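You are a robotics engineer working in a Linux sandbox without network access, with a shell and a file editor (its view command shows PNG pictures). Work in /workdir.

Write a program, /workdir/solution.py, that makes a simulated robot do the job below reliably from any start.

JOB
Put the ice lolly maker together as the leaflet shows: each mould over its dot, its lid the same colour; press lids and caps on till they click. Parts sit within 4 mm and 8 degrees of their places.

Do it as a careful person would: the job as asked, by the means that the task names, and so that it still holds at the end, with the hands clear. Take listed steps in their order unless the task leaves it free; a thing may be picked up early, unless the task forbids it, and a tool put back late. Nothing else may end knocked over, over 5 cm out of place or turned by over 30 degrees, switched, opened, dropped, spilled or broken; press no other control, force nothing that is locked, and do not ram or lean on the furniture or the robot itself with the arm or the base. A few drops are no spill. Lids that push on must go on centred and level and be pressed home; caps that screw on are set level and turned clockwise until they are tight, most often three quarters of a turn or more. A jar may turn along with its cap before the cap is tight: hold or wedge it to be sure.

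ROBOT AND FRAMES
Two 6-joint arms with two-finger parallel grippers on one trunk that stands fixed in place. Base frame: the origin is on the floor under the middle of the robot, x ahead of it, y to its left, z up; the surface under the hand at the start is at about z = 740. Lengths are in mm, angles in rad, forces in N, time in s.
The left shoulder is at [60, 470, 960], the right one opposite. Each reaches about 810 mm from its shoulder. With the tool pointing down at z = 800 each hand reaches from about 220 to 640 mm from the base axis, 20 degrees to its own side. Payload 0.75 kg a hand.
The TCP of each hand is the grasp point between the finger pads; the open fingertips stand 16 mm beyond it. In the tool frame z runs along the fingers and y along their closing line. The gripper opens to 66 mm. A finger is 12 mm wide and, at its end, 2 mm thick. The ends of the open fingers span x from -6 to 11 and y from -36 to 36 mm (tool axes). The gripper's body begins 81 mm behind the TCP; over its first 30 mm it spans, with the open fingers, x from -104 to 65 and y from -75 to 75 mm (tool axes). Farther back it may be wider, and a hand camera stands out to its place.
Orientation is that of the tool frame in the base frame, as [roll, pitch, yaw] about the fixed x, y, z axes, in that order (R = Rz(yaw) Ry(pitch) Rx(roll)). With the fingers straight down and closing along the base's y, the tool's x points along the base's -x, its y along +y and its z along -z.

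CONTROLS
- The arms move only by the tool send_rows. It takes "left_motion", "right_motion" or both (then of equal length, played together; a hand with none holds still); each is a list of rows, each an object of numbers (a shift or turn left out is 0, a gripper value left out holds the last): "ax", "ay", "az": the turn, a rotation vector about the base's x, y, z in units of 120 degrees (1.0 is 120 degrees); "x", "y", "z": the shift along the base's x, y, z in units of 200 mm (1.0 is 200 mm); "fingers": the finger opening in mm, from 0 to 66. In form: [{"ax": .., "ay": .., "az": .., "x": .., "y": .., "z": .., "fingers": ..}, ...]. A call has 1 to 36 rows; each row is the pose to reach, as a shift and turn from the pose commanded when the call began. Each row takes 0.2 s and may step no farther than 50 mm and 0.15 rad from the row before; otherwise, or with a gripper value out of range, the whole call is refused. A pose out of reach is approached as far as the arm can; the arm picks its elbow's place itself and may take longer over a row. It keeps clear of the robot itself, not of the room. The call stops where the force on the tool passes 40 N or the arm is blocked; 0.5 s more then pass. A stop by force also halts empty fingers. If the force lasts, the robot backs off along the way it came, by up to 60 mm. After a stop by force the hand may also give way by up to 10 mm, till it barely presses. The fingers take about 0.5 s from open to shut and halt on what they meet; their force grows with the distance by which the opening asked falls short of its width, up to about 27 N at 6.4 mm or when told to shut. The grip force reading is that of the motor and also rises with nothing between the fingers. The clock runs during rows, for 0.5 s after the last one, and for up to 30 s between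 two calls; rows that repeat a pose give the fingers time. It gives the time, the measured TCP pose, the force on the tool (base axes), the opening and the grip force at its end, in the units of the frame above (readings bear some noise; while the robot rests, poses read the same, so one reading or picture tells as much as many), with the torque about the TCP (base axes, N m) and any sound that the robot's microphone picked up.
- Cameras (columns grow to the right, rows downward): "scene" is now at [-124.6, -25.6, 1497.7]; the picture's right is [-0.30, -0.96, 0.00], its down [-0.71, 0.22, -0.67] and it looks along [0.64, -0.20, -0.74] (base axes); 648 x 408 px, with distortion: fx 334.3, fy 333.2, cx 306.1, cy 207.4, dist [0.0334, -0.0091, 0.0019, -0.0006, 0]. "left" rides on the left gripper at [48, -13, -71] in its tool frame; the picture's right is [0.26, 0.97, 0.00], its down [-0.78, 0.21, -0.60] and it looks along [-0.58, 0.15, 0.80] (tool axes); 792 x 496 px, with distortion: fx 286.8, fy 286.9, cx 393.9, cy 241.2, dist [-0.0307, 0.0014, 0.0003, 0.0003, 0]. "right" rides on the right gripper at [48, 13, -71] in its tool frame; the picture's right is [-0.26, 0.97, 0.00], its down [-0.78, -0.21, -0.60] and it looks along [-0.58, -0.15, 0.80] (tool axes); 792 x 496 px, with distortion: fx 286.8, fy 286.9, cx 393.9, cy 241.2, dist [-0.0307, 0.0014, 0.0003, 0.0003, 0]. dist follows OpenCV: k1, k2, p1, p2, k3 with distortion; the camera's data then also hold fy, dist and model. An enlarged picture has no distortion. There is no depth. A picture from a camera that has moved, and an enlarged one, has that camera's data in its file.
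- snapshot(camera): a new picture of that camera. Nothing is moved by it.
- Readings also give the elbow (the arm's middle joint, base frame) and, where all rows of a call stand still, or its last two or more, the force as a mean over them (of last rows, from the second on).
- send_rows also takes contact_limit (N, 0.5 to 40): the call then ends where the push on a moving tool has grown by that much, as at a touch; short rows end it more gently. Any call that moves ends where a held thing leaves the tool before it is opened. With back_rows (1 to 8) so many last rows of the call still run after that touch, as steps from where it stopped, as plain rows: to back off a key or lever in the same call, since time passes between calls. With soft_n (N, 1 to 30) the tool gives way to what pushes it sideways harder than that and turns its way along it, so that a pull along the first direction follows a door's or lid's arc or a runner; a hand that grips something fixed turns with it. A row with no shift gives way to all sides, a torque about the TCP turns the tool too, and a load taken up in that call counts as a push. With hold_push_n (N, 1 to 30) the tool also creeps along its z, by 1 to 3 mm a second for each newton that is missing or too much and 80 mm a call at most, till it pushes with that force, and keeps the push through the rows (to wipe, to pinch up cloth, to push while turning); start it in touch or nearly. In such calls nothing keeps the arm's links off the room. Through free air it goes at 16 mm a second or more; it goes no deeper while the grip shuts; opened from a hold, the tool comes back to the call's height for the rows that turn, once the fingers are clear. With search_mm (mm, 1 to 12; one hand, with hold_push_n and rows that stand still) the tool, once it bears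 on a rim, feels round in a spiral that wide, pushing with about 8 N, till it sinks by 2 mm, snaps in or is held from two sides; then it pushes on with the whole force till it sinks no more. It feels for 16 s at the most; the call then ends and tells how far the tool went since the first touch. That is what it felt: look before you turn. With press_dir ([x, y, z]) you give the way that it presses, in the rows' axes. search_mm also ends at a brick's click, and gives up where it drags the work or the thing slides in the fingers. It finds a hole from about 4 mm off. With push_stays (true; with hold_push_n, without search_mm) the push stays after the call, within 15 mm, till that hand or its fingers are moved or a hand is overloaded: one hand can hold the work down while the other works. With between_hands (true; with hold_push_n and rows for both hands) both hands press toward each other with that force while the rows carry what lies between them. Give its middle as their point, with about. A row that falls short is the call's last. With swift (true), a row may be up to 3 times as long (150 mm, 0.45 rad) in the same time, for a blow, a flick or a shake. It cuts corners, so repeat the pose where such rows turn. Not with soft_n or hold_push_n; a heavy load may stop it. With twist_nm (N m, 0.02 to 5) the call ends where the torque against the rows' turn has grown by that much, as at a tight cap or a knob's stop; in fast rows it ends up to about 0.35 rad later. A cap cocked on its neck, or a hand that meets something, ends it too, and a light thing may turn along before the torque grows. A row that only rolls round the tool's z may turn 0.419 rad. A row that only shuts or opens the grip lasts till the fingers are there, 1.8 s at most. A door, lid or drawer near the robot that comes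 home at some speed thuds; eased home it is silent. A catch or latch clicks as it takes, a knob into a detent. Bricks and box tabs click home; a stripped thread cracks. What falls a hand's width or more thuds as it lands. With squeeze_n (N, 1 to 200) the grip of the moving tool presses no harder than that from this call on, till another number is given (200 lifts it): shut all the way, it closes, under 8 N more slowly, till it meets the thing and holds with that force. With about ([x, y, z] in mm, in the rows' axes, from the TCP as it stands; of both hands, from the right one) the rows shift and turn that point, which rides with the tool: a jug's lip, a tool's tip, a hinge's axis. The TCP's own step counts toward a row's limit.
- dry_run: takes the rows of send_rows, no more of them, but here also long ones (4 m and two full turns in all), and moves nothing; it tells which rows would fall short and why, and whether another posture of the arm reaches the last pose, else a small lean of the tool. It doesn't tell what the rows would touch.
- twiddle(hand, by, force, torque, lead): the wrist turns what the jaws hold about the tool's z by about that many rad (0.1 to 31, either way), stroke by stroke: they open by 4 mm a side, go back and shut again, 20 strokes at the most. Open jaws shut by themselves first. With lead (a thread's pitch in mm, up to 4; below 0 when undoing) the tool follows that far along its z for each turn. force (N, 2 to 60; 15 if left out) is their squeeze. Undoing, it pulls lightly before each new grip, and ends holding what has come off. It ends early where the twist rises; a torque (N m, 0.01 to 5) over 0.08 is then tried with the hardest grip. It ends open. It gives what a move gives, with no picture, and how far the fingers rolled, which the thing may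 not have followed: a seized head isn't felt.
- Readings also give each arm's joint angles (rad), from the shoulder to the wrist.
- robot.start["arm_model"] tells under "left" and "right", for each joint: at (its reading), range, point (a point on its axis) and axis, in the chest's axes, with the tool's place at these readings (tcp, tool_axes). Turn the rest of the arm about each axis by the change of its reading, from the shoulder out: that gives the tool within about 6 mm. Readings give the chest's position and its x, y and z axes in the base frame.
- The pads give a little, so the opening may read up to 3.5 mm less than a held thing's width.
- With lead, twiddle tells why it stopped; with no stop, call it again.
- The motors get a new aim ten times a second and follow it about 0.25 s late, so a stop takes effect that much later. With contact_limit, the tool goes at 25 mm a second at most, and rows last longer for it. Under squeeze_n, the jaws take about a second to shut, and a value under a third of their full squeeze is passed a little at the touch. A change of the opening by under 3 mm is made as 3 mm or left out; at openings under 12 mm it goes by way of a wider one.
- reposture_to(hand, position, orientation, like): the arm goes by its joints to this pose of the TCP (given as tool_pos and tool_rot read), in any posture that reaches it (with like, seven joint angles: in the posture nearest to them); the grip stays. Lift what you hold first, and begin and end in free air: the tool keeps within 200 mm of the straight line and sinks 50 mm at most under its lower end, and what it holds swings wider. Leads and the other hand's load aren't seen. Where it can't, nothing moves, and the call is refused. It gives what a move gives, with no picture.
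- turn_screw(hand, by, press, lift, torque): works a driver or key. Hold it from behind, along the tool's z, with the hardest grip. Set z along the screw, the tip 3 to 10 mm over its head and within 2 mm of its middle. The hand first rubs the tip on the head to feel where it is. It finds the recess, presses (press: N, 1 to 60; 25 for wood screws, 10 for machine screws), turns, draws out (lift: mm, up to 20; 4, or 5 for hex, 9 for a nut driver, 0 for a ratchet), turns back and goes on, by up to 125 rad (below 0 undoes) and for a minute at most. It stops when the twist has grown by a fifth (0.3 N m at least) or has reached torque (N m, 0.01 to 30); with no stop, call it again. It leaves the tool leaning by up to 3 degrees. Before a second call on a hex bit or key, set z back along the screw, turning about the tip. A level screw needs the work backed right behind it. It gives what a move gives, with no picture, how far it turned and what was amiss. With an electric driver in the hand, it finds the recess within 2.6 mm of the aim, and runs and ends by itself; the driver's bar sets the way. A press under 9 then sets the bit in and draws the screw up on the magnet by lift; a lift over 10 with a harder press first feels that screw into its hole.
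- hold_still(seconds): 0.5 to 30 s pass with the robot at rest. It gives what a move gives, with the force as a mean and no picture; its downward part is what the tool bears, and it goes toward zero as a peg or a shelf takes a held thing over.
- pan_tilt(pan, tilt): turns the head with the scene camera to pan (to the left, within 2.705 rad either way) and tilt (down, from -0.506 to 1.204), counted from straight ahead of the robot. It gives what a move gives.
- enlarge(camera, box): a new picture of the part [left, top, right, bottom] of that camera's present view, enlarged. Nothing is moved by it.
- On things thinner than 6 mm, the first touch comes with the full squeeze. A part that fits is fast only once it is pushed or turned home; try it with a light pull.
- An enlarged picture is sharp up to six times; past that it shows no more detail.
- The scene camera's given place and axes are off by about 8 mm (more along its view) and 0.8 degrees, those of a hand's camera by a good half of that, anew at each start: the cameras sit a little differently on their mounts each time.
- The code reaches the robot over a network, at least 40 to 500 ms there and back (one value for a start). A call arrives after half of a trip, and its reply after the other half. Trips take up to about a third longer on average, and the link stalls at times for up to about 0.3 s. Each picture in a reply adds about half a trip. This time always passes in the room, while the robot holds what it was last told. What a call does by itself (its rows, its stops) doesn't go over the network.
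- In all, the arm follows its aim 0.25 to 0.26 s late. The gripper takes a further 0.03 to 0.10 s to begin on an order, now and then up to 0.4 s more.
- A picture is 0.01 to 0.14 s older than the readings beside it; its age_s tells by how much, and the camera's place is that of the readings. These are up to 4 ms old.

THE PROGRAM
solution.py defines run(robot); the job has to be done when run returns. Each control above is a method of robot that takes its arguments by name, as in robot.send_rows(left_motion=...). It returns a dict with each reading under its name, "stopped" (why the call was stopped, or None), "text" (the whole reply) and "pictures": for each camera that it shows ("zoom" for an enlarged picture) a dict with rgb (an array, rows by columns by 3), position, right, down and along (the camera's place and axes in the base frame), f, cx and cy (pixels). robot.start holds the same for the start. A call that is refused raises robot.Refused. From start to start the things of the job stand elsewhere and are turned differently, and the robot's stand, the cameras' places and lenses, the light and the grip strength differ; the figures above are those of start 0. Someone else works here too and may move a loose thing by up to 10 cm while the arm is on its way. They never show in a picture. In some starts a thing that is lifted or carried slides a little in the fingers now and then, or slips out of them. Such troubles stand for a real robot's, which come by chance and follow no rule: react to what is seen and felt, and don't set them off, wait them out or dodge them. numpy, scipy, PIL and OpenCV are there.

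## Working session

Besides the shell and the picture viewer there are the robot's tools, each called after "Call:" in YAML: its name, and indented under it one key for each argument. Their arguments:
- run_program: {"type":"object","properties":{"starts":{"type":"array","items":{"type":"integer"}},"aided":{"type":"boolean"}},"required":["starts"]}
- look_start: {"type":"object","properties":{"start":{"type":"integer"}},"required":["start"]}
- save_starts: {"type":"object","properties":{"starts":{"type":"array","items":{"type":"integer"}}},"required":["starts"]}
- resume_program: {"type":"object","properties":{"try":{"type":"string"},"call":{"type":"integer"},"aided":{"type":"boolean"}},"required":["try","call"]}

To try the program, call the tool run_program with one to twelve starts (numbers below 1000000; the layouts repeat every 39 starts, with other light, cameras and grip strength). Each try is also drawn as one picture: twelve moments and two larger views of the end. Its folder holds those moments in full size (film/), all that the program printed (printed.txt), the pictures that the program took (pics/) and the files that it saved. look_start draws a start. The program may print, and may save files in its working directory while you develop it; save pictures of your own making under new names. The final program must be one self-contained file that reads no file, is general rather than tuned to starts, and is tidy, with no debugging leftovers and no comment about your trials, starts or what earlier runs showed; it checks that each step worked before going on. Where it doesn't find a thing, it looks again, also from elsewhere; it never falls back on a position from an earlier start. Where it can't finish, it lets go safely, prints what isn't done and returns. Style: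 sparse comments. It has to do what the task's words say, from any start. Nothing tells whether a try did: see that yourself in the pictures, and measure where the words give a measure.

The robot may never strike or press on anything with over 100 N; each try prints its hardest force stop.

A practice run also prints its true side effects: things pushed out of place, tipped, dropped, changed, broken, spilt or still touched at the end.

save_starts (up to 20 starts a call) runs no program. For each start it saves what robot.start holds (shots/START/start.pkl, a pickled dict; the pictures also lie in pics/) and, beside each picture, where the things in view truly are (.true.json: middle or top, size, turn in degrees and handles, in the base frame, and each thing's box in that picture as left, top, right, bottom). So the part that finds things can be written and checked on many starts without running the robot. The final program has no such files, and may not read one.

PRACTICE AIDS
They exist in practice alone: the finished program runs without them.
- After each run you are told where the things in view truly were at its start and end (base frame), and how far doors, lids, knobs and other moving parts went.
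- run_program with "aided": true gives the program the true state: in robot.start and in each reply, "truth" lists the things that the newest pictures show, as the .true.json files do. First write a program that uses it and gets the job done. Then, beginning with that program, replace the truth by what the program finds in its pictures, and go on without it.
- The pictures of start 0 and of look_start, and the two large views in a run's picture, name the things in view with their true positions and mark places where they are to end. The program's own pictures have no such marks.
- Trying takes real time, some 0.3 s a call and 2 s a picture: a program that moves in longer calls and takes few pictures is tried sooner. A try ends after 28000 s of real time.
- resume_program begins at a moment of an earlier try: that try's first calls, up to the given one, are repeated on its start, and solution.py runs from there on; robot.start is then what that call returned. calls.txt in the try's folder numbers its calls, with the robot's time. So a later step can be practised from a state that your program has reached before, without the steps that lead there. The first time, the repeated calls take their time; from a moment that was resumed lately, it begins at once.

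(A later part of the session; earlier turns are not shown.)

```bash
cd /workdir && ls && ls src dev runs && wc -l src/*.py dev/*.py && cat src/a_shapes.py
```

```text
dev
pics
runs
shots
solution.py
src
start0
v
dev:
ba.py
ba2.py
base.py
build.sh
chk.py
common.py
e1.py
e2.py
e3.py
errm.py
fing.py
geo1.py
geo2.py
geo3.py
hues.py
hyst.py
kin0.py
mont.py
off0.py
reach.py
rec.py
servo.py
stiff.py
t_find.py
trace.py
vis0.py

runs:
001_start0
003_start0
004_start0
005_start0
006_start0
007_start3
007_start9
008_start0

src:
a_shapes.py
b_world.py
c_rig.py
d_plan.py
e_job.py
   401 src/a_shapes.py
   298 src/b_world.py
   156 src/c_rig.py
    98 src/d_plan.py
   156 src/e_job.py
    73 dev/ba.py
    13 dev/ba2.py
    40 dev/base.py
    25 dev/chk.py
    36 dev/common.py
    17 dev/e1.py
    10 dev/e2.py
    39 dev/e3.py
    47 dev/errm.py
    47 dev/fing.py
    75 dev/geo1.py
    34 dev/geo2.py
    13 dev/geo3.py
    18 dev/hues.py
     8 dev/hyst.py
    28 dev/kin0.py
    16 dev/mont.py
    38 dev/off0.py
    17 dev/reach.py
    19 dev/rec.py
    13 dev/servo.py
     8 dev/stiff.py
    23 dev/t_find.py
    29 dev/trace.py
    67 dev/vis0.py
  1862 total
"""Assembles the ice lolly maker: posts, plate, caps, moulds, lids, sticks.

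Every picture is fitted with outline models of the parts. One Kalman filter holds the poses of
the parts together with the errors of both arms and all three cameras.
"""
import itertools

import cv2
import numpy as np
from scipy.linalg import block_diag
from scipy.spatial import ConvexHull
from scipy.spatial.transform import Rotation

UP = np.array([0.0, 0.0, 1.0])
EYE = np.eye(3)
DEG = np.pi / 180
TABLE = 740.0
COLOURS = ("red", "yellow", "green", "blue")
HUE = {"red": 356, "yellow": 44, "green": 122, "blue": 220, "teal": 179, "wood": 35}
DOT_X = {"red": -72.0, "yellow": -24.0, "green": 24.0, "blue": 72.0}
SOCKET_X = (-115.0, 115.0)


# ---------------------------------------------------------------- geometry

def rot(v):
    return Rotation.from_rotvec(v).as_matrix()


def rotvec(R):
    return Rotation.from_matrix(R).as_rotvec()


def norm(v):
    return float(np.linalg.norm(v))


def unit(v):
    return v / np.maximum(np.linalg.norm(v, axis=-1, keepdims=True), 1e-9)


def pose(p=(0, 0, 0), R=EYE):
    T = np.eye(4)
    T[:3, :3], T[:3, 3] = R, p
    return T


def inverse(T):
    return pose(-T[:3, :3].T @ T[:3, 3], T[:3, :3].T)


def apply(T, X):
    return np.asarray(X, float) @ T[:3, :3].T + T[:3, 3]


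def nudge(T, d):
    """T shifted by d[:3] and turned about its origin by d[3:], both in the parent's axes."""
    return pose(T[:3, 3] + d[:3], rot(d[3:]) @ T[:3, :3])


def twists(origin, axes):
    """Twists about the world's origin for shifts along the axes and turns about them."""
    return np.block([[axes, np.cross(origin, axes.T).T], [np.zeros((3, 3)), axes]])


def lean(T):
    return float(np.arccos(np.clip(T[2, 2], -1, 1)))


def heading(T):
    return float(np.arctan2(T[1, 0], T[0, 0]))


# ---------------------------------------------------------------- shapes

def circle(r, step):
    n = int(np.clip(2 * np.pi * r / step, 12, 72))
    a = (np.arange(n) + 0.5) * 2 * np.pi / n
    return np.c_[np.cos(a), np.sin(a), 0 * a]


def edge_set(X, N, tone, T=None):
    """Edge points with outward normals, tangents and the tone that lies inside them."""
    return X, N, np.cross(UP, N) if T is None else T, np.full(len(X), tone, "U6")


class Lathe:
    """A solid of revolution. Marks are rings (r, h, side) that get darker toward that side."""

    def __init__(self, outline, colour, marks=(), x=0.0, outlined=True):
        self.r, self.h = np.array(outline, float).T
        self.h = self.h + 1e-3 * np.arange(len(self.h))
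        self.colour, self.marks, self.outlined = colour, marks, outlined
        self.at = np.array([x, 0.0, 0.0])

    def edges(self, eye, step):
        eye = eye - self.at
        out = []
        r, h = np.r_[0, self.r, 0], np.r_[self.h[0], self.h, self.h[-1]]
        faces = unit(np.c_[np.diff(h), -np.diff(r)])
        for k in range(1, len(r) - 1 if self.outlined else 1):
            a, b = faces[k - 1], faces[k]
            if a[0] * b[1] - a[1] * b[0] > 0.01:
                N = circle(r[k], step)
                X = N * r[k] + UP * h[k]
                side, rise = ((eye - X) * N).sum(1), eye[2] - h[k]
                rim = (a[0] * side + a[1] * rise > 0) != (b[0] * side + b[1] * rise > 0)
                out.append(edge_set(X[rim], N[rim], self.colour))
            if b[0] > 0.3 and h[k + 1] - h[k] > 1.5:
                c = (b[0] * r[k] - b[1] * (eye[2] - h[k])) / (b[0] * max(norm(eye[:2]), 1e-3))
                n = int(np.clip((h[k + 1] - h[k]) / step / 1.5, 1, 24))
                t = ((np.arange(n) + 0.5) / n)[:, None]
                for turn in (-1, 1) if abs(c) < 1 else ():
                    w = np.arctan2(eye[1], eye[0]) + turn * np.arccos(c)
                    N = np.array([np.cos(w), np.sin(w), 0])
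                    A, B = N * r[k] + UP * h[k], N * r[k + 1] + UP * h[k + 1]
                    out.append(edge_set(A + t * (B - A), N + 0 * t, self.colour, unit(B - A) + 0 * t))
        for radius, height, side in self.marks:
            if eye[2] - height > (0.7 if side < 0 else 0.15) * norm(eye[:2]):
                N = circle(radius, step)
                out.append(edge_set(N * radius + UP * height, N * side, "light"))
        return [(X + self.at, N, T, tone) for X, N, T, tone in out]

    def distance(self, X):
        """Roughly how far these points lie outside."""
        r, h = np.hypot(X[..., 0] - self.at[0], X[..., 1]), X[..., 2]
        tops = [np.hypot(np.maximum(r - a, 0), np.maximum(h - b, 0)) for a, b in zip(self.r, self.h)]
        return np.min(tops, axis=0)

    def crossings(self, O, D):
        """Ray parameters at which O + t D is tested, and whether it lies inside there."""
        O = O - self.at
        nearest = -(O[:, :2] * D[:, :2]).sum(1) / np.maximum((D[:, :2] ** 2).sum(1), 1e-9)
        t = np.c_[(self.h - O[:, 2:]) / np.where(D[:, 2:] == 0, 1e-9, D[:, 2:]), nearest]
        P = O[:, None] + t[..., None] * D[:, None]
        r = np.c_[np.tile(self.r, (len(O), 1)), np.interp(P[:, -1, 2], self.h, self.r, 0, 0)]
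        return t, np.hypot(P[..., 0], P[..., 1]) < r


class Slab:
    """A rounded plate with holes (x, r, r of the chamfer) along its middle line."""

    def __init__(self, a, b, corner, low, high, colour, holes=()):
        self.a, self.b, self.corner, self.low, self.high = a, b, corner, low, high
        self.colour, self.holes = colour, holes

    def edges(self, eye, step):
        half = np.array([self.a, self.b, 0]) - [self.corner, self.corner, 0]
        N = circle(self.corner, step)
        X, N = [N * self.corner + np.sign(N) * half], [N]
        for axis, side in itertools.product((0, 1), (-1, 1)):
            t = np.linspace(-1, 1, int(np.clip(2 * half[axis] / step, 4, 50)))[:, None]
            X.append(t * half * EYE[axis] + side * EYE[1 - axis] * (half + self.corner))
            N.append(side * EYE[1 - axis] + 0 * t)
        X, N = np.concatenate(X), np.concatenate(N)
        facing = (((eye - X) * N).sum(1) > 0) == (eye[2] > self.high)
        X[:, 2] = self.high if self.colour == "white" else np.where(facing, self.low, self.high)
        out = [edge_set(X, N, self.colour)]
        for x, r, wide in self.holes:
            N = circle(r, step)
            X = N * r + [x, 0, self.high - (wide - r)]
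            side = -((eye - X) * N).sum(1)
            X[side > 0, 2] = self.low
            over = -side > eye[2] - self.high
            X[over] += (N[over] + UP) * (wide - r)
            out.append(edge_set(X, -N, self.colour))
        return out

    def distance(self, X):
        beyond = np.maximum(np.abs(X[..., :2]) - [self.a - self.corner, self.b - self.corner], 0)
        return np.hypot(np.maximum(np.linalg.norm(beyond, axis=-1) - self.corner, 0), np.maximum(X[..., 2] - self.high, 0))

    def crossings(self, O, D):
        heights = np.linspace(self.low + 0.05, self.high - 0.05, 3)
        t = (heights - O[:, 2:]) / np.where(D[:, 2:] == 0, 1e-9, D[:, 2:])
        P = O[:, None] + t[..., None] * D[:, None]
        beyond = np.maximum(np.abs(P[..., :2]) - [self.a - self.corner, self.b - self.corner], 0)
        inside = np.linalg.norm(beyond, axis=2) < self.corner
        for x, r, wide in self.holes:
            inside &= np.hypot(P[..., 0] - x, P[..., 1]) > [r, r, wide]
        return t, inside


def solids_of(kind, colour):
    if kind == "base":
        dots = [Lathe([(17.9, 12.1), (17.9, 12.2)], c, x=x) for c, x in DOT_X.items()]
        sockets = [Lathe([(10.8, 12), (10.8, 27.8)], "white", [(6.2, 26.8, -1)], x, False) for x in SOCKET_X]
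        return [Slab(134.8, 44.7, 20.4, 0, 12, "white")] + dots + sockets
    if kind == "plate":
        holes = [(x, 17.7, 18.5) for x in DOT_X.values()] + [(x, 5.5, 6.3) for x in SOCKET_X]
        return [Slab(132.7, 27.7, 16, 0.2, 7, "teal", holes)]
    if kind == "rack":
        return [Slab(61.7, 41.8, 6.4, 0, 25, "wood")]
    if kind == "post":
        return [Lathe([(4.8, 0), (5.8, 1), (5.8, 15), (8.85, 15.2), (8.85, 71.7), (4.85, 71.7), (4.85, 86.7),
                       (3.85, 87.7)], "teal")]
    if kind == "cap":
        return [Lathe([(11, 0), (11, 13.6), (8, 17)], "white", [(8, 17, 1), (11, 13.6, 1)], outlined=False)]
    if kind == "mould":
        return [Lathe([(13.2, 0), (17.05, 69.9), (20.3, 69.9), (20.3, 72.7), (16.75, 72.7), (16.75, 87.7)], colour,
                      [(14.9, 87.7, -1)])]
    if kind == "lid":
        return [Lathe([(20.9, 0), (20.9, 11.4), (8.7, 11.4), (8.7, 20)], colour, [(4.15, 18.6, -1)])]
    return [Lathe([(3, 0), (3.9, 2), (3.9, 62.3), (9, 62.3), (9, 64.5), (6.15, 64.5), (8, 93.8), (7, 98.8), (3.9, 102)],
                  "white")]


class Body:
    """Something with a pose T in the frame of its parent: the room (None), a body or an arm."""

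    def __init__(self, index, T=np.eye(4), parent=None):
        self.index, self.T, self.parent = index, T, parent


class Part(Body):
    def __init__(self, index, kind, colour):
        super().__init__(index)
        self.kind, self.colour = kind, colour
        self.name = colour + " " + kind if colour in COLOURS else kind
        self.solids = solids_of(kind, colour)
        body = self.solids[0]
        self.flat = isinstance(body, Slab)
        self.radius = body.a if self.flat else body.r.max()
        self.height = body.high if self.flat else body.h[-1]
        self.rest = TABLE + {"plate": 14, "post": 9, "stick": 4}.get(kind, 0)
        self.known, self.fitted = False, False

    def distance(self, X):
        return np.min([solid.distance(X) for solid in self.solids], axis=0)

    def edges(self, eye, step):
        sets = [e for solid in self.solids for e in solid.edges(eye, step)]
        sets = sets or [edge_set(np.zeros((0, 3)), np.zeros((0, 3)), "light")]
        return [np.concatenate(column) for column in zip(*sets)]


class Fingers(Body):
    # Sections from the tip back: z, x from, x to, y from, y to (beyond the opening).
    SECTIONS = np.array([[16, -3.5, 8.5, 0, 2], [-15, -13, 16, 2, 12], [-38, -23, 23, 4, 22],
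                         [-50, -28, 32, 5, 26], [-62, -28, 30, 6, 26]], float)
    # Straight edges near a tip: from, to, outward normal.
    EDGES = np.array([[[-2.5, 0, 16], [7.5, 0, 16], [0, -1, 0.5]],
                      [[-2.74, 0.08, 15], [-16.33, 3.66, -25], [0, -1, 0]],
                      [[7.74, 2.15, 15], [12.84, 10.66, -8], [1, 0, 0]]])
    CORNERS = np.array([[x, y, z] for z, x0, x1, y0, y1 in SECTIONS for x in (x0, x1) for y in (y0, y1)])
    PLANES = ConvexHull(CORNERS).equations
    kind, height, radius = "fingers", 0.0, 40.0

    def edges(self, eye, step):
        sets = []
        for side, (a, b, n) in itertools.product((-1, 1), self.EDGES):
            flip = np.array([1, side, 1])
            t = np.linspace(0.08, 1, 12)[:, None]
            X = (a + t * (b - a) + [0, self.parent.opening / 2, 0]) * flip
            sets.append(edge_set(X, unit(n) * flip + 0 * t, "dark", unit(b - a) * flip + 0 * t))
        return [np.concatenate(column) for column in zip(*sets)]

    def hide(self, O, D):
        """Whether a finger lies between O and O + D."""
        hidden = np.zeros(len(D), bool)
        for side in (-1, 1):
            flip = np.array([1, side, 1])
            height = (O * flip - [0, self.parent.opening / 2, 0]) @ self.PLANES[:, :3].T + self.PLANES[:, 3] - 0.6
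            rate = (D * flip) @ self.PLANES[:, :3].T + 1e-9
            t = -height / rate
            hidden |= np.where(rate < 0, t, 0).max(1) < np.where(rate > 0, t, 1).min(1).clip(0, 1)
        return hidden


# ---------------------------------------------------------------- pictures

def likeness(rgb, tone):
    """About 1 where the colours have that tone, about 0 elsewhere."""
    rgb = rgb + 4
    if tone == "white":
        return 1.8 * np.log(rgb.min(-1) / 115)
    if tone == "light":
        return 1.8 * np.log(rgb.max(-1) / 115)
    if tone == "dark":
        return -0.6 * np.log(rgb.max(-1) / 70)
    total = rgb.sum(-1)
    a = (rgb[..., 0] - 0.5 * (rgb[..., 1] + rgb[..., 2])) / total
    b = 0.866 * (rgb[..., 1] - rgb[..., 2]) / total
    c, s = np.cos(HUE[tone] * DEG), np.sin(HUE[tone] * DEG)
    return np.sqrt(np.clip((a * c + b * s - np.abs(b * c - a * s) - 0.035) / 0.25, 0, 1))


def sample(image, uv, outside=0):
    flat = np.ascontiguousarray(uv, np.float32).reshape(-1, 2)
    count = len(flat)
    grid = np.concatenate([flat, np.zeros((-count % 512 + 512, 2), np.float32)]).reshape(-1, 512, 2)
    values = cv2.remap(image, grid, None, cv2.INTER_LINEAR, borderValue=outside)
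    return values.reshape(-1, *image.shape[2:])[:count].reshape(*uv.shape[:-1], *image.shape[2:])


def balanced(rgb):
    """The picture with its greys made neutral and of a standard brightness."""
    pixels = rgb[::4, ::4].reshape(-1, 3).astype(np.float32) + 1
    grey = np.ones(3, np.float32)
    for tolerance in (1.5, 1.2, 1.12):
        plain = pixels / grey
        chosen = (plain.max(1) < tolerance * plain.min(1)) & (pixels.max(1) > 55)
        if chosen.sum() < 200:
            break
        grey = np.median(pixels[chosen], axis=0)
    gain = 115 / grey if grey.max() > 1 else grey
    return cv2.GaussianBlur(rgb.astype(np.float32), (0, 0), 0.6) * gain


def camera_pose(picture):
    u, _, v = np.linalg.svd(np.c_[picture["right"], picture["down"], picture["along"]])
    return pose(picture["position"], u @ v)


class View:
    """A picture, with the body of the camera that took it."""

    def __init__(self, picture, camera):
        self.camera, self.T = camera, camera_pose(picture)
        self.image = balanced(picture["rgb"])
        self.f = np.array([picture["f"], picture.get("fy", picture["f"])])
        self.centre = np.array([picture["cx"], picture["cy"]])
        self.dist = np.array(picture.get("dist", np.zeros(5)), float)
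        dark = (self.image.max(2) < 42).astype(np.uint8)
        dark = cv2.morphologyEx(dark, cv2.MORPH_OPEN, np.ones((25, 25), np.uint8))
        self.free = 1 - dark.astype(np.float32) * (camera.parent is None)
        self.maps = {}

    @property
    def eye(self):
        return self.T[:3, 3]

    def depth(self, X):
        return (X - self.eye) @ self.T[:3, 2]

    def scale(self, X):
        """Millimetres to a pixel there."""
        return np.maximum(self.depth(X), 40) / self.f[0]

    def project(self, X):
        P = (X - self.eye) @ self.T[:3, :3]
        z = np.maximum(P[..., 2], 1.0)
        x, y = P[..., 0] / z, P[..., 1] / z
        k1, k2, p1, p2 = self.dist[:4]
        r2 = np.minimum(x * x + y * y, 5)
        g = 1 + k1 * r2 + k2 * r2 * r2
        u = x * g + p2 * r2 + 2 * np.clip(p1 * x * y + p2 * x * x, -0.02, 0.02)
        v = y * g + p1 * r2 + 2 * np.clip(p1 * y * y + p2 * x * y, -0.02, 0.02)
        return np.stack([u, v], -1) * self.f + self.centre

    def hit(self, uv, height):
        """Where the rays through these pixels meet a level plane."""
        plain = ((np.asarray(uv, float) - self.centre) / self.f).reshape(-1, 1, 2)
        plain = cv2.undistortPoints(plain, EYE, self.dist).reshape(-1, 2)
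        D = np.c_[plain, np.ones(len(plain))] @ self.T[:3, :3].T
        return self.eye + D * ((height - self.eye[2]) / np.minimum(D[:, 2], -1e-3))[:, None]

    def shows(self, X):
        uv = self.project(X)
        inside = ((uv > 4) & (uv < np.array(self.free.shape[::-1]) - 5)).all(-1)
        return inside & (sample(self.free, uv) > 0.99) & (self.depth(X) > 20)

    def map(self, tone):
        if tone not in self.maps:
            self.maps[tone] = likeness(self.image, tone).astype(np.float32)
        return self.maps[tone]

    def normals(self, X, N, T):
        uv = self.project(X)
        t = unit(self.project(X + 0.05 * T) - uv)
        n = np.c_[-t[:, 1], t[:, 0]]
        return uv, n * np.where(((self.project(X + 0.05 * N) - uv) * n).sum(1) < 0, -1, 1)[:, None]

    def find_edges(self, uv, n, tones, spread):
        """How far along each normal the likeliest edge lies, and whether there is one."""
        reach = int(2.2 * spread) + 4
        k = np.arange(-reach, reach + 0.1, 0.5)
        line = uv[:, None] + k[:, None] * n[:, None]
        colours = sum(sample(self.image, line + d * n[:, None, ::-1] * [1, -1]) for d in (-1, 0, 1)) / 3
        slope = np.pad(np.linalg.norm(colours[:, 2:] - colours[:, :-2], axis=2), ((0, 0), (1, 1)))
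        like = np.zeros(slope.shape, np.float32)
        for tone in set(tones):
            like[tones == tone] = likeness(colours[tones == tone], tone)
        drop = np.pad(like[:, :-8] - like[:, 8:], ((0, 0), (4, 4)))
        drop[tones == "white"] = np.maximum(drop, -0.6 * drop)[tones == "white"]
        peak = (slope >= np.roll(slope, 1, 1)) & (slope > np.roll(slope, -1, 1))
        peak &= (drop > 0.14) & (slope > 2.5) & (sample(self.free, line) > 0.5)
        score = peak * np.minimum(drop, 0.6) * np.sqrt(np.minimum(slope, 30)) * np.exp(-0.5 * (k / spread) ** 2)
        i, j = np.arange(len(uv)), score.argmax(1).clip(1, len(k) - 2)
        a, b, c = slope[i, j - 1], slope[i, j], slope[i, j + 1]
        return k[j] + np.clip(0.25 * (a - c) / np.minimum(a - 2 * b + c, -1e-6), -0.25, 0.25), score[i, j] > 0.02

    def contrast(self, X, n, tones, shifts, gap):
        """Mean drop of likeness across the outline, for each of these shifts of it."""
        uv = self.project(X + shifts[:, None])
        drop = np.zeros(uv.shape[:2], np.float32)
        for tone in set(tones):
            m, image = tones == tone, self.map(tone)
            drop[:, m] = sample(image, uv[:, m] - gap * n[m]) - sample(image, uv[:, m] + gap * n[m])
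        free = sample(self.free, uv) > 0.5
        return (np.clip(drop, -0.6, 0.6) * free).sum(1) / (0.6 * np.maximum(free.sum(1), 0.6 * len(X)))
```

```bash
cd /workdir && cat src/b_world.py
```

```text
# ---------------------------------------------------------------- arms

class Arm:
    """Kinematics of one arm; q are its six joint angles as the motors read them."""
    LINKS = np.array([[0, 0, 0], [0, 0, 0], [59.5, 0, 300], [0, 0, 200], [0, 0, 100], [0, 0, 0]])
    TOOL = 199.8
    LOW = np.array([-2.9, -1.7, 0.62, -2.8, 0.25, -2.85])
    HIGH = np.array([2.9, 1.17, 2.9, 2.8, 2.1, 2.85])
    # A joint rests until its aim is this far off; smaller steps than STILL aren't made.
    PLAY = np.array([3.7, 15, 8, 3, 5, 3]) / 1000
    STILL = np.array([0.5, 0.9, 1.0, 2.0, 2.0, 2.5]) / 1000
    # Errors: joint zeros, sag under load, pose of the foot, and what is left over at the tool.
    DOUBT = np.r_[[0.035] * 6, 0, 0.003, 0.004, 0.02, 0.02, 0, [12] * 3, [0.025] * 3, [0.5] * 3, [0.002] * 3]

    def __init__(self, name, index):
        self.name, self.index = name, index
        self.sign = 1 if name == "right" else -1
        self.shoulder = np.array([60.0, -470.0 * self.sign, 960.0])
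        self.q, self.opening, self.held = np.zeros(6), 66.0, None
        self.slack, self.play, self.force = np.zeros(6), self.PLAY, np.zeros(3)

    def chain(self, q):
        """The tool's pose, and each joint's axis and place."""
        R, p, axes, places = EYE, self.shoulder, [], []
        for k, (link, angle) in enumerate(zip(self.LINKS, q)):
            p = p + R @ link
            c, s = np.cos(angle), np.sin(angle)
            if k in (1, 2, 4):
                axes.append(R[:, 1])
                R = R @ np.array([[c, 0, s], [0, 1, 0], [-s, 0, c]])
            else:
                axes.append(R[:, 2] * self.sign)
                R = R @ np.array([[c, -s * self.sign, 0], [s * self.sign, c, 0], [0, 0, 1]])
            places.append(p)
        return pose(p + self.TOOL * R[:, 2], R), np.array(axes), np.array(places)

    def angles(self, T):
        """Joint angles for one or many tool poses; out of reach, the arm is stretched."""
        x, y, z = np.moveaxis(T[..., :3, 3] - self.TOOL * T[..., :3, 2] - self.shoulder, -1, 0)
        upper, fore, kink = np.hypot(59.5, 300), 300.0, np.arctan2(59.5, 300)
        yaw, span = np.arctan2(y, x), np.sqrt(x * x + y * y + z * z)
        rise = np.arccos(np.clip((upper ** 2 + span ** 2 - fore ** 2) / (2 * upper * span), -1, 1))
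        bend = np.arccos(np.clip((span ** 2 - upper ** 2 - fore ** 2) / (2 * upper * fore), -1, 1))
        q2, q3 = np.arctan2(np.hypot(x, y), z) - rise - kink, bend + kink
        M = Rotation.from_euler("ZY", np.stack([yaw, q2 + q3], -1)).inv().as_matrix() @ T[..., :3, :3]
        return np.stack([self.sign * yaw, q2, q3, self.sign * np.arctan2(M[..., 1, 2], M[..., 0, 2]),
                         np.arccos(np.clip(M[..., 2, 2], -1, 1)),
                         self.sign * np.arctan2(M[..., 2, 1], -M[..., 2, 0])], -1)

    def margin(self, q):
        return np.minimum(q - self.LOW, self.HIGH - q).min(-1)

    def load(self, q):
        """Torque of the arm's weight on each joint."""
        T, axes, P = self.chain(q)
        masses = [(1, 0.8, (P[1] + P[2]) / 2), (2, 0.8, (P[2] + P[4]) / 2), (5, 0.9, P[4] + T[:3, :3] @ [-15, 0, 80])]
        lever = sum((np.arange(6) <= last)[:, None] * m * (at - P) for last, m, at in masses)
        return -0.00981 * (lever[:, 1] * axes[:, 0] - lever[:, 0] * axes[:, 1])

    def true_pose(self, q, error):
        """The tool's true pose at these readings, and its twists for each error."""
        load = self.load(q)
        T, axes, places = self.chain(q + error[:6] + error[6:12] * load)
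        foot = nudge(pose(self.shoulder), error[12:18])
        shift = foot @ pose(-self.shoulder)
        T, axes, places = nudge(shift @ T, error[18:]), axes @ shift[:3, :3].T, apply(shift, places)
        joints = np.c_[np.cross(places, axes), axes].T
        return T, np.c_[joints, joints * load, twists(foot[:3, 3], EYE), twists(T[:3, 3], EYE)]

    def readings_for(self, T, error):
        """The readings at which the tool truly has this pose (or these poses)."""
        T = np.array(T)
        T[..., :3, :3] = rot(-error[21:]) @ T[..., :3, :3]
        T[..., :3, 3] -= error[18:21]
        q = self.angles(pose(self.shoulder) @ inverse(nudge(pose(self.shoulder), error[12:18])) @ T) - error[:6]
        return q - error[6:12] * self.load(q if q.ndim == 1 else self.q)


# ---------------------------------------------------------------- the filter

class World:
    def __init__(self):
        self.x, self.P = np.zeros(0), np.zeros((0, 0))
        self.arms = [Arm(name, self.claim(24)) for name in ("left", "right")]
        for arm in self.arms:
            self.P[arm.index, arm.index] = np.diag(arm.DOUBT ** 2)
            arm.camera = Body(self.claim(6), parent=arm)
            arm.fingers = Fingers(self.claim(6), parent=arm)
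        self.head = Body(self.claim(6))
        self.base = Part(self.claim(6), "base", "white")
        self.plate = Part(self.claim(6), "plate", "teal")
        self.rack = Part(self.claim(6), "rack", "wood")
        self.posts = [Part(self.claim(6), "post", "teal") for _ in range(2)]
        self.caps = [Part(self.claim(6), "cap", "white") for _ in range(2)]
        self.moulds = [Part(self.claim(6), "mould", c) for c in COLOURS]
        self.lids = [Part(self.claim(6), "lid", c) for c in COLOURS]
        self.sticks = [Part(self.claim(6), "stick", "white") for _ in range(4)]
        self.parts = [self.base, self.plate, self.rack] + self.posts + self.caps + self.moulds + self.lids + self.sticks

    def claim(self, count):
        self.x, self.P = np.pad(self.x, (0, count)), np.pad(self.P, (0, count))
        return slice(len(self.x) - count, len(self.x))

    def frame(self, body):
        """The body's pose in the room, and its twists for each entry of the state."""
        if body is None:
            return np.eye(4), np.zeros((6, len(self.x)))
        if isinstance(body, Arm):
            J = np.zeros((6, len(self.x)))
            T, J[:, body.index] = body.true_pose(body.q, self.x[body.index])
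            return T, J
        outer, J = self.frame(body.parent)
        T = outer @ nudge(body.T, self.x[body.index])
        J[:, body.index] = twists(T[:3, 3], outer[:3, :3])
        return T, J

    def pose(self, body):
        if body is None or isinstance(body, Arm):
            return self.frame(body)[0]
        return self.pose(body.parent) @ nudge(body.T, self.x[body.index])

    def relative(self, body, other):
        return inverse(self.pose(other)) @ self.pose(body)

    def put(self, body, parent, T, shift, turn, pivot=(0, 0, 0)):
        """Starts the body afresh at T in its parent, with these doubts."""
        body.parent, body.T, body.known = parent, T, True
        self.x[body.index] = self.P[body.index] = self.P[:, body.index] = 0
        self.loosen(body, shift, turn, pivot)

    def set_down(self, part, T, shift, turn=0.02):
        """Starts the part afresh, upright at T."""
        turn *= part.flat
        self.put(part, None, pose(T[:3, 3], rot(UP * heading(T))), [shift, shift, 0.3], [0.002, 0.002, turn])

    def loosen(self, body, shift, turn, pivot=(0, 0, 0)):
        """Adds doubt along and about the parent's axes; the turn is about a point of the body."""
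        M = twists(body.T[:3, :3] @ pivot, EYE) * np.r_[np.ones(3) * shift, np.ones(3) * turn]
        self.P[body.index, body.index] += M @ M.T

    def moved(self, arm, q):
        """New readings: what was left over at the tool fades with the way."""
        keep = np.exp(-norm((q - arm.q) * [500, 500, 400, 200, 200, 100]) / 150)
        rest = slice(arm.index.stop - 6, arm.index.stop)
        self.x[rest] *= keep
        self.P[rest] *= keep
        self.P[:, rest] *= keep
        self.P[rest, rest] += np.diag(arm.DOUBT[-6:] ** 2 * (1 - keep ** 2))
        arm.q = q

    def doubt(self, body, other, point=(0, 0, 0)):
        """Covariance of a point of the body as seen from the other body."""
        (T, J), (_, K) = self.frame(body), self.frame(other)
        A = np.c_[EYE, np.cross(apply(T, point), EYE)] @ (J - K)
        return A @ self.P @ A.T, A

    def correct(self, A, miss, sigma):
        """A measurement: A times the state's error is that miss."""
        gain = self.P @ A.T @ np.linalg.inv(A @ self.P @ A.T + np.diag(np.ones(len(A)) * np.square(sigma)))
        self.x += gain @ miss
        self.P -= gain @ A @ self.P

    def outline(self, view, body, others):
        """The body's edge points that this view can show against another colour."""
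        T = self.pose(body)
        scale = view.scale(apply(T, UP * body.height / 2))
        X, N, tangents, tones = body.edges(apply(inverse(T), view.eye), max(5 * scale, 1.5))
        X, N, tangents = apply(T, X), N @ T[:3, :3].T, tangents @ T[:3, :3].T
        keep = view.shows(X)
        if body.kind == "fingers" or not keep.any():
            return X[keep], N[keep], tangents[keep], tones[keep]
        across = unit(np.cross(tangents, X - view.eye))
        D = X + across * (np.sign((across * N).sum(1)) * 2 * view.scale(X))[:, None] - view.eye
        length = np.linalg.norm(D, axis=1)
        for other, place in others + [(body, T)]:
            middle = apply(place, UP * other.height / 2) - view.eye
            near = keep & (np.linalg.norm(np.cross(D, middle), axis=1) < length * (other.radius + other.height / 2 + 9))
            back = inverse(place)
            for solid in other.solids if near.any() else ():
                t, inside = solid.crossings(np.tile(apply(back, view.eye), (near.sum(), 1)), D[near] @ back[:3, :3].T)
                ahead = (t - 1) * length[near, None] < -np.where(other is body, 5, 2)
                alike = (tones[near] == solid.colour)[:, None]
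                keep[near] &= ~(inside & (t > 0) & (ahead | alike)).any(1)
        for arm in self.arms:
            if arm is view.camera.parent or arm is body.parent:
                back = inverse(self.pose(arm))
                keep &= ~arm.fingers.hide(apply(back, view.eye), (X - view.eye) @ back[:3, :3].T)
        return X[keep], N[keep], tangents[keep], tones[keep]

    def seek(self, view, body, X, n, tones):
        """Moves the estimate to where the outline suits the picture best within its doubt."""
        C, A = self.doubt(body, view.camera, apply(inverse(self.pose(body)), X.mean(0)))
        variances, axes = np.linalg.eigh(C)
        sigmas = np.sqrt(np.maximum(variances, 1e-6))
        uv = view.project(X)
        rates = [np.abs(((view.project(X + axis) - uv) * n).sum(1)).mean() for axis in axes.T]
        stride = 1.2
        while np.prod([2 * int(2.8 * s * r / stride) + 1 for s, r in zip(sigmas, rates)]) > 14000:
            stride *= 1.1
        steps = [np.arange(-int(2.8 * s * r / stride), int(2.8 * s * r / stride) + 1) * stride / r
                 for s, r in zip(sigmas, rates)]
        grid = np.stack(np.meshgrid(*steps), -1).reshape(-1, 3)
        some = slice(None, None, len(X) // 70 + 1)
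        score = view.contrast(X[some], n[some], tones[some], grid @ axes.T, 2 + 0.7 * stride)
        best = grid[(score - 0.012 * ((grid / sigmas) ** 2).sum(1)).argmax()]
        self.x += self.P @ A.T @ axes @ (best / sigmas ** 2)
        return 2.5 + stride

    def sight(self, view, body, need=0.5, spread=None):
        """Fits the body to the picture. Gives the share of its outline found, or None out of view."""
        prior = self.x.copy()
        others = [(p, self.pose(p)) for p in self.parts if p.known and p is not body]
        for _ in range(12):
            view.T, K = self.frame(view.camera)
            X, N, tangents, tones = self.outline(view, body, others)
            if len(X) < 12:
                self.x = prior
                return None
            uv, n = view.normals(X, N, tangents)
            g = np.stack([((view.project(X + 0.01 * e) - uv) * n).sum(1) * 100 for e in EYE], 1)
            G, A = np.c_[g, np.cross(X, g)], self.frame(body)[1] - K
            S = A @ self.P @ A.T
            if spread is None:
                spread = max(1.7, 1.3 * np.sqrt(np.percentile(((G @ S) * G).sum(1), 80)))
                if spread > 4.5:
                    spread = self.seek(view, body, X, n, tones)
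                    continue
            miss, found = view.find_edges(uv, n, tones, spread)
            # Each outline may also be shifted and fattened a little in the picture.
            H, S = np.c_[G, n, np.ones(len(n))], block_diag(S, np.diag([0.15, 0.15, 0.3]) ** 2)
            noise = np.hypot(max(0.4, 0.25 * spread), 0.15 / view.scale(X))
            aim, left = miss + G @ A @ (self.x - prior), miss
            for width in (1.0, 0.6, 0.45):
                w = found * min(1, 60 / len(X)) / noise ** 2 / (1 + (left / (width * spread + 0.3)) ** 2) ** 2
                information = (H.T * w) @ H
                damping = np.linalg.inv(np.eye(9) + information @ S)
                pull = damping @ (H.T * w) @ aim
                left = aim - H @ S @ pull
            self.x = prior + self.P @ A.T @ pull[:6]
            if spread < 1.5:
                break
            spread *= 0.65
        share = (found & (np.abs(left) < 0.8 + 0.2 / view.scale(X))).mean()
        if share < need or pull @ S @ pull > 30:
            self.x = prior
            return min(share, need - 0.01)
        PA = self.P @ A.T
        self.P -= PA @ (damping @ information)[:6, :6] @ PA.T
        self.P = (self.P + self.P.T) / 2
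        return share

    def candidates(self, view, part, area):
        """Upright poses in that area at which the part's outline suits the picture, best first."""
        view.T = self.pose(view.camera)
        step, cell = (5.0, 150) if part.flat else (2.5, 50)
        grid = np.mgrid[area[0]:area[1]:step, area[2]:area[3]:step].reshape(2, -1).T
        grid = np.c_[grid, np.full(len(grid), part.rest)]
        tone = np.maximum(view.map("yellow"), view.map("green")) if part is self.base else view.map(part.colour)
        around = int({"base": 40, "plate": 24, "rack": 24}.get(part.kind, 4) / view.scale(grid.mean(0)))
        tone = cv2.dilate((tone > 0.3).astype(np.float32), np.ones((around, around)))
        grid = grid[sample(tone, view.project(grid + UP * 0.7 * part.height)) > 0.5]
        cells = np.unique(grid[:, :2] // cell, axis=0, return_inverse=True)[1].ravel()
        found = []
        for k, yaw in itertools.product(set(cells), np.arange(0, 360 if part is self.base else 1 + 179 * part.flat, 5)):
            places = grid[cells == k]
            T = pose(places.mean(0), rot(UP * yaw * DEG))
            X, N, tangents, tones = part.edges(apply(inverse(T), view.eye), 12 if part.flat else 4)
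            some = slice(None, None, len(X) // 50 + 1)
            X, N, tangents = apply(T, X[some]), N[some] @ T[:3, :3].T, tangents[some] @ T[:3, :3].T
            score = view.contrast(X, view.normals(X, N, tangents)[1], tones[some], places - T[:3, 3],
                                  step / view.scale(T[:3, 3]) * (1.2 if part.flat else 0.8))
            for j in np.argsort(-score)[:1 if part.flat else 20]:
                found.append((score[j], pose(places[j], T[:3, :3])))
        others = [(p, inverse(self.pose(p))) for p in self.parts if p.known and p.colour == part.colour]
        best = []
        for score, T in sorted(found, key=lambda f: -f[0]):
            if score < 0.25 or len(best) == 5:
                break
            line = T[:3, 3] + UP * part.height / 2 + np.outer(np.arange(0, 200, 4), unit(view.eye - T[:3, 3]))
            taken = any(p.distance(apply(back, line)).min() < 1 for p, back in others)
            if not taken and all(norm((T - B)[:2, 3]) > 15 for _, B in best):
                best.append((score, T))
        return best

    def find(self, view, part, area):
        """Looks for the part anywhere in the area (x from, x to, y from, y to)."""
        part.known = False
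        x, P, tried = self.x, self.P, []
        for score, T in self.candidates(view, part, area):
            self.x, self.P = x.copy(), P.copy()
            self.set_down(part, T, 40, 0.1)
            share = self.sight(view, part, 0.55, 10 if part.flat else 3.5) or 0
            if share >= 0.55:
                tried.append((share + score, part.T, self.x, self.P))
        self.x, self.P, part.known = x, P, bool(tried)
        if tried:
            _, part.T, self.x, self.P = max(tried, key=lambda t: t[0])
        return part.known
```

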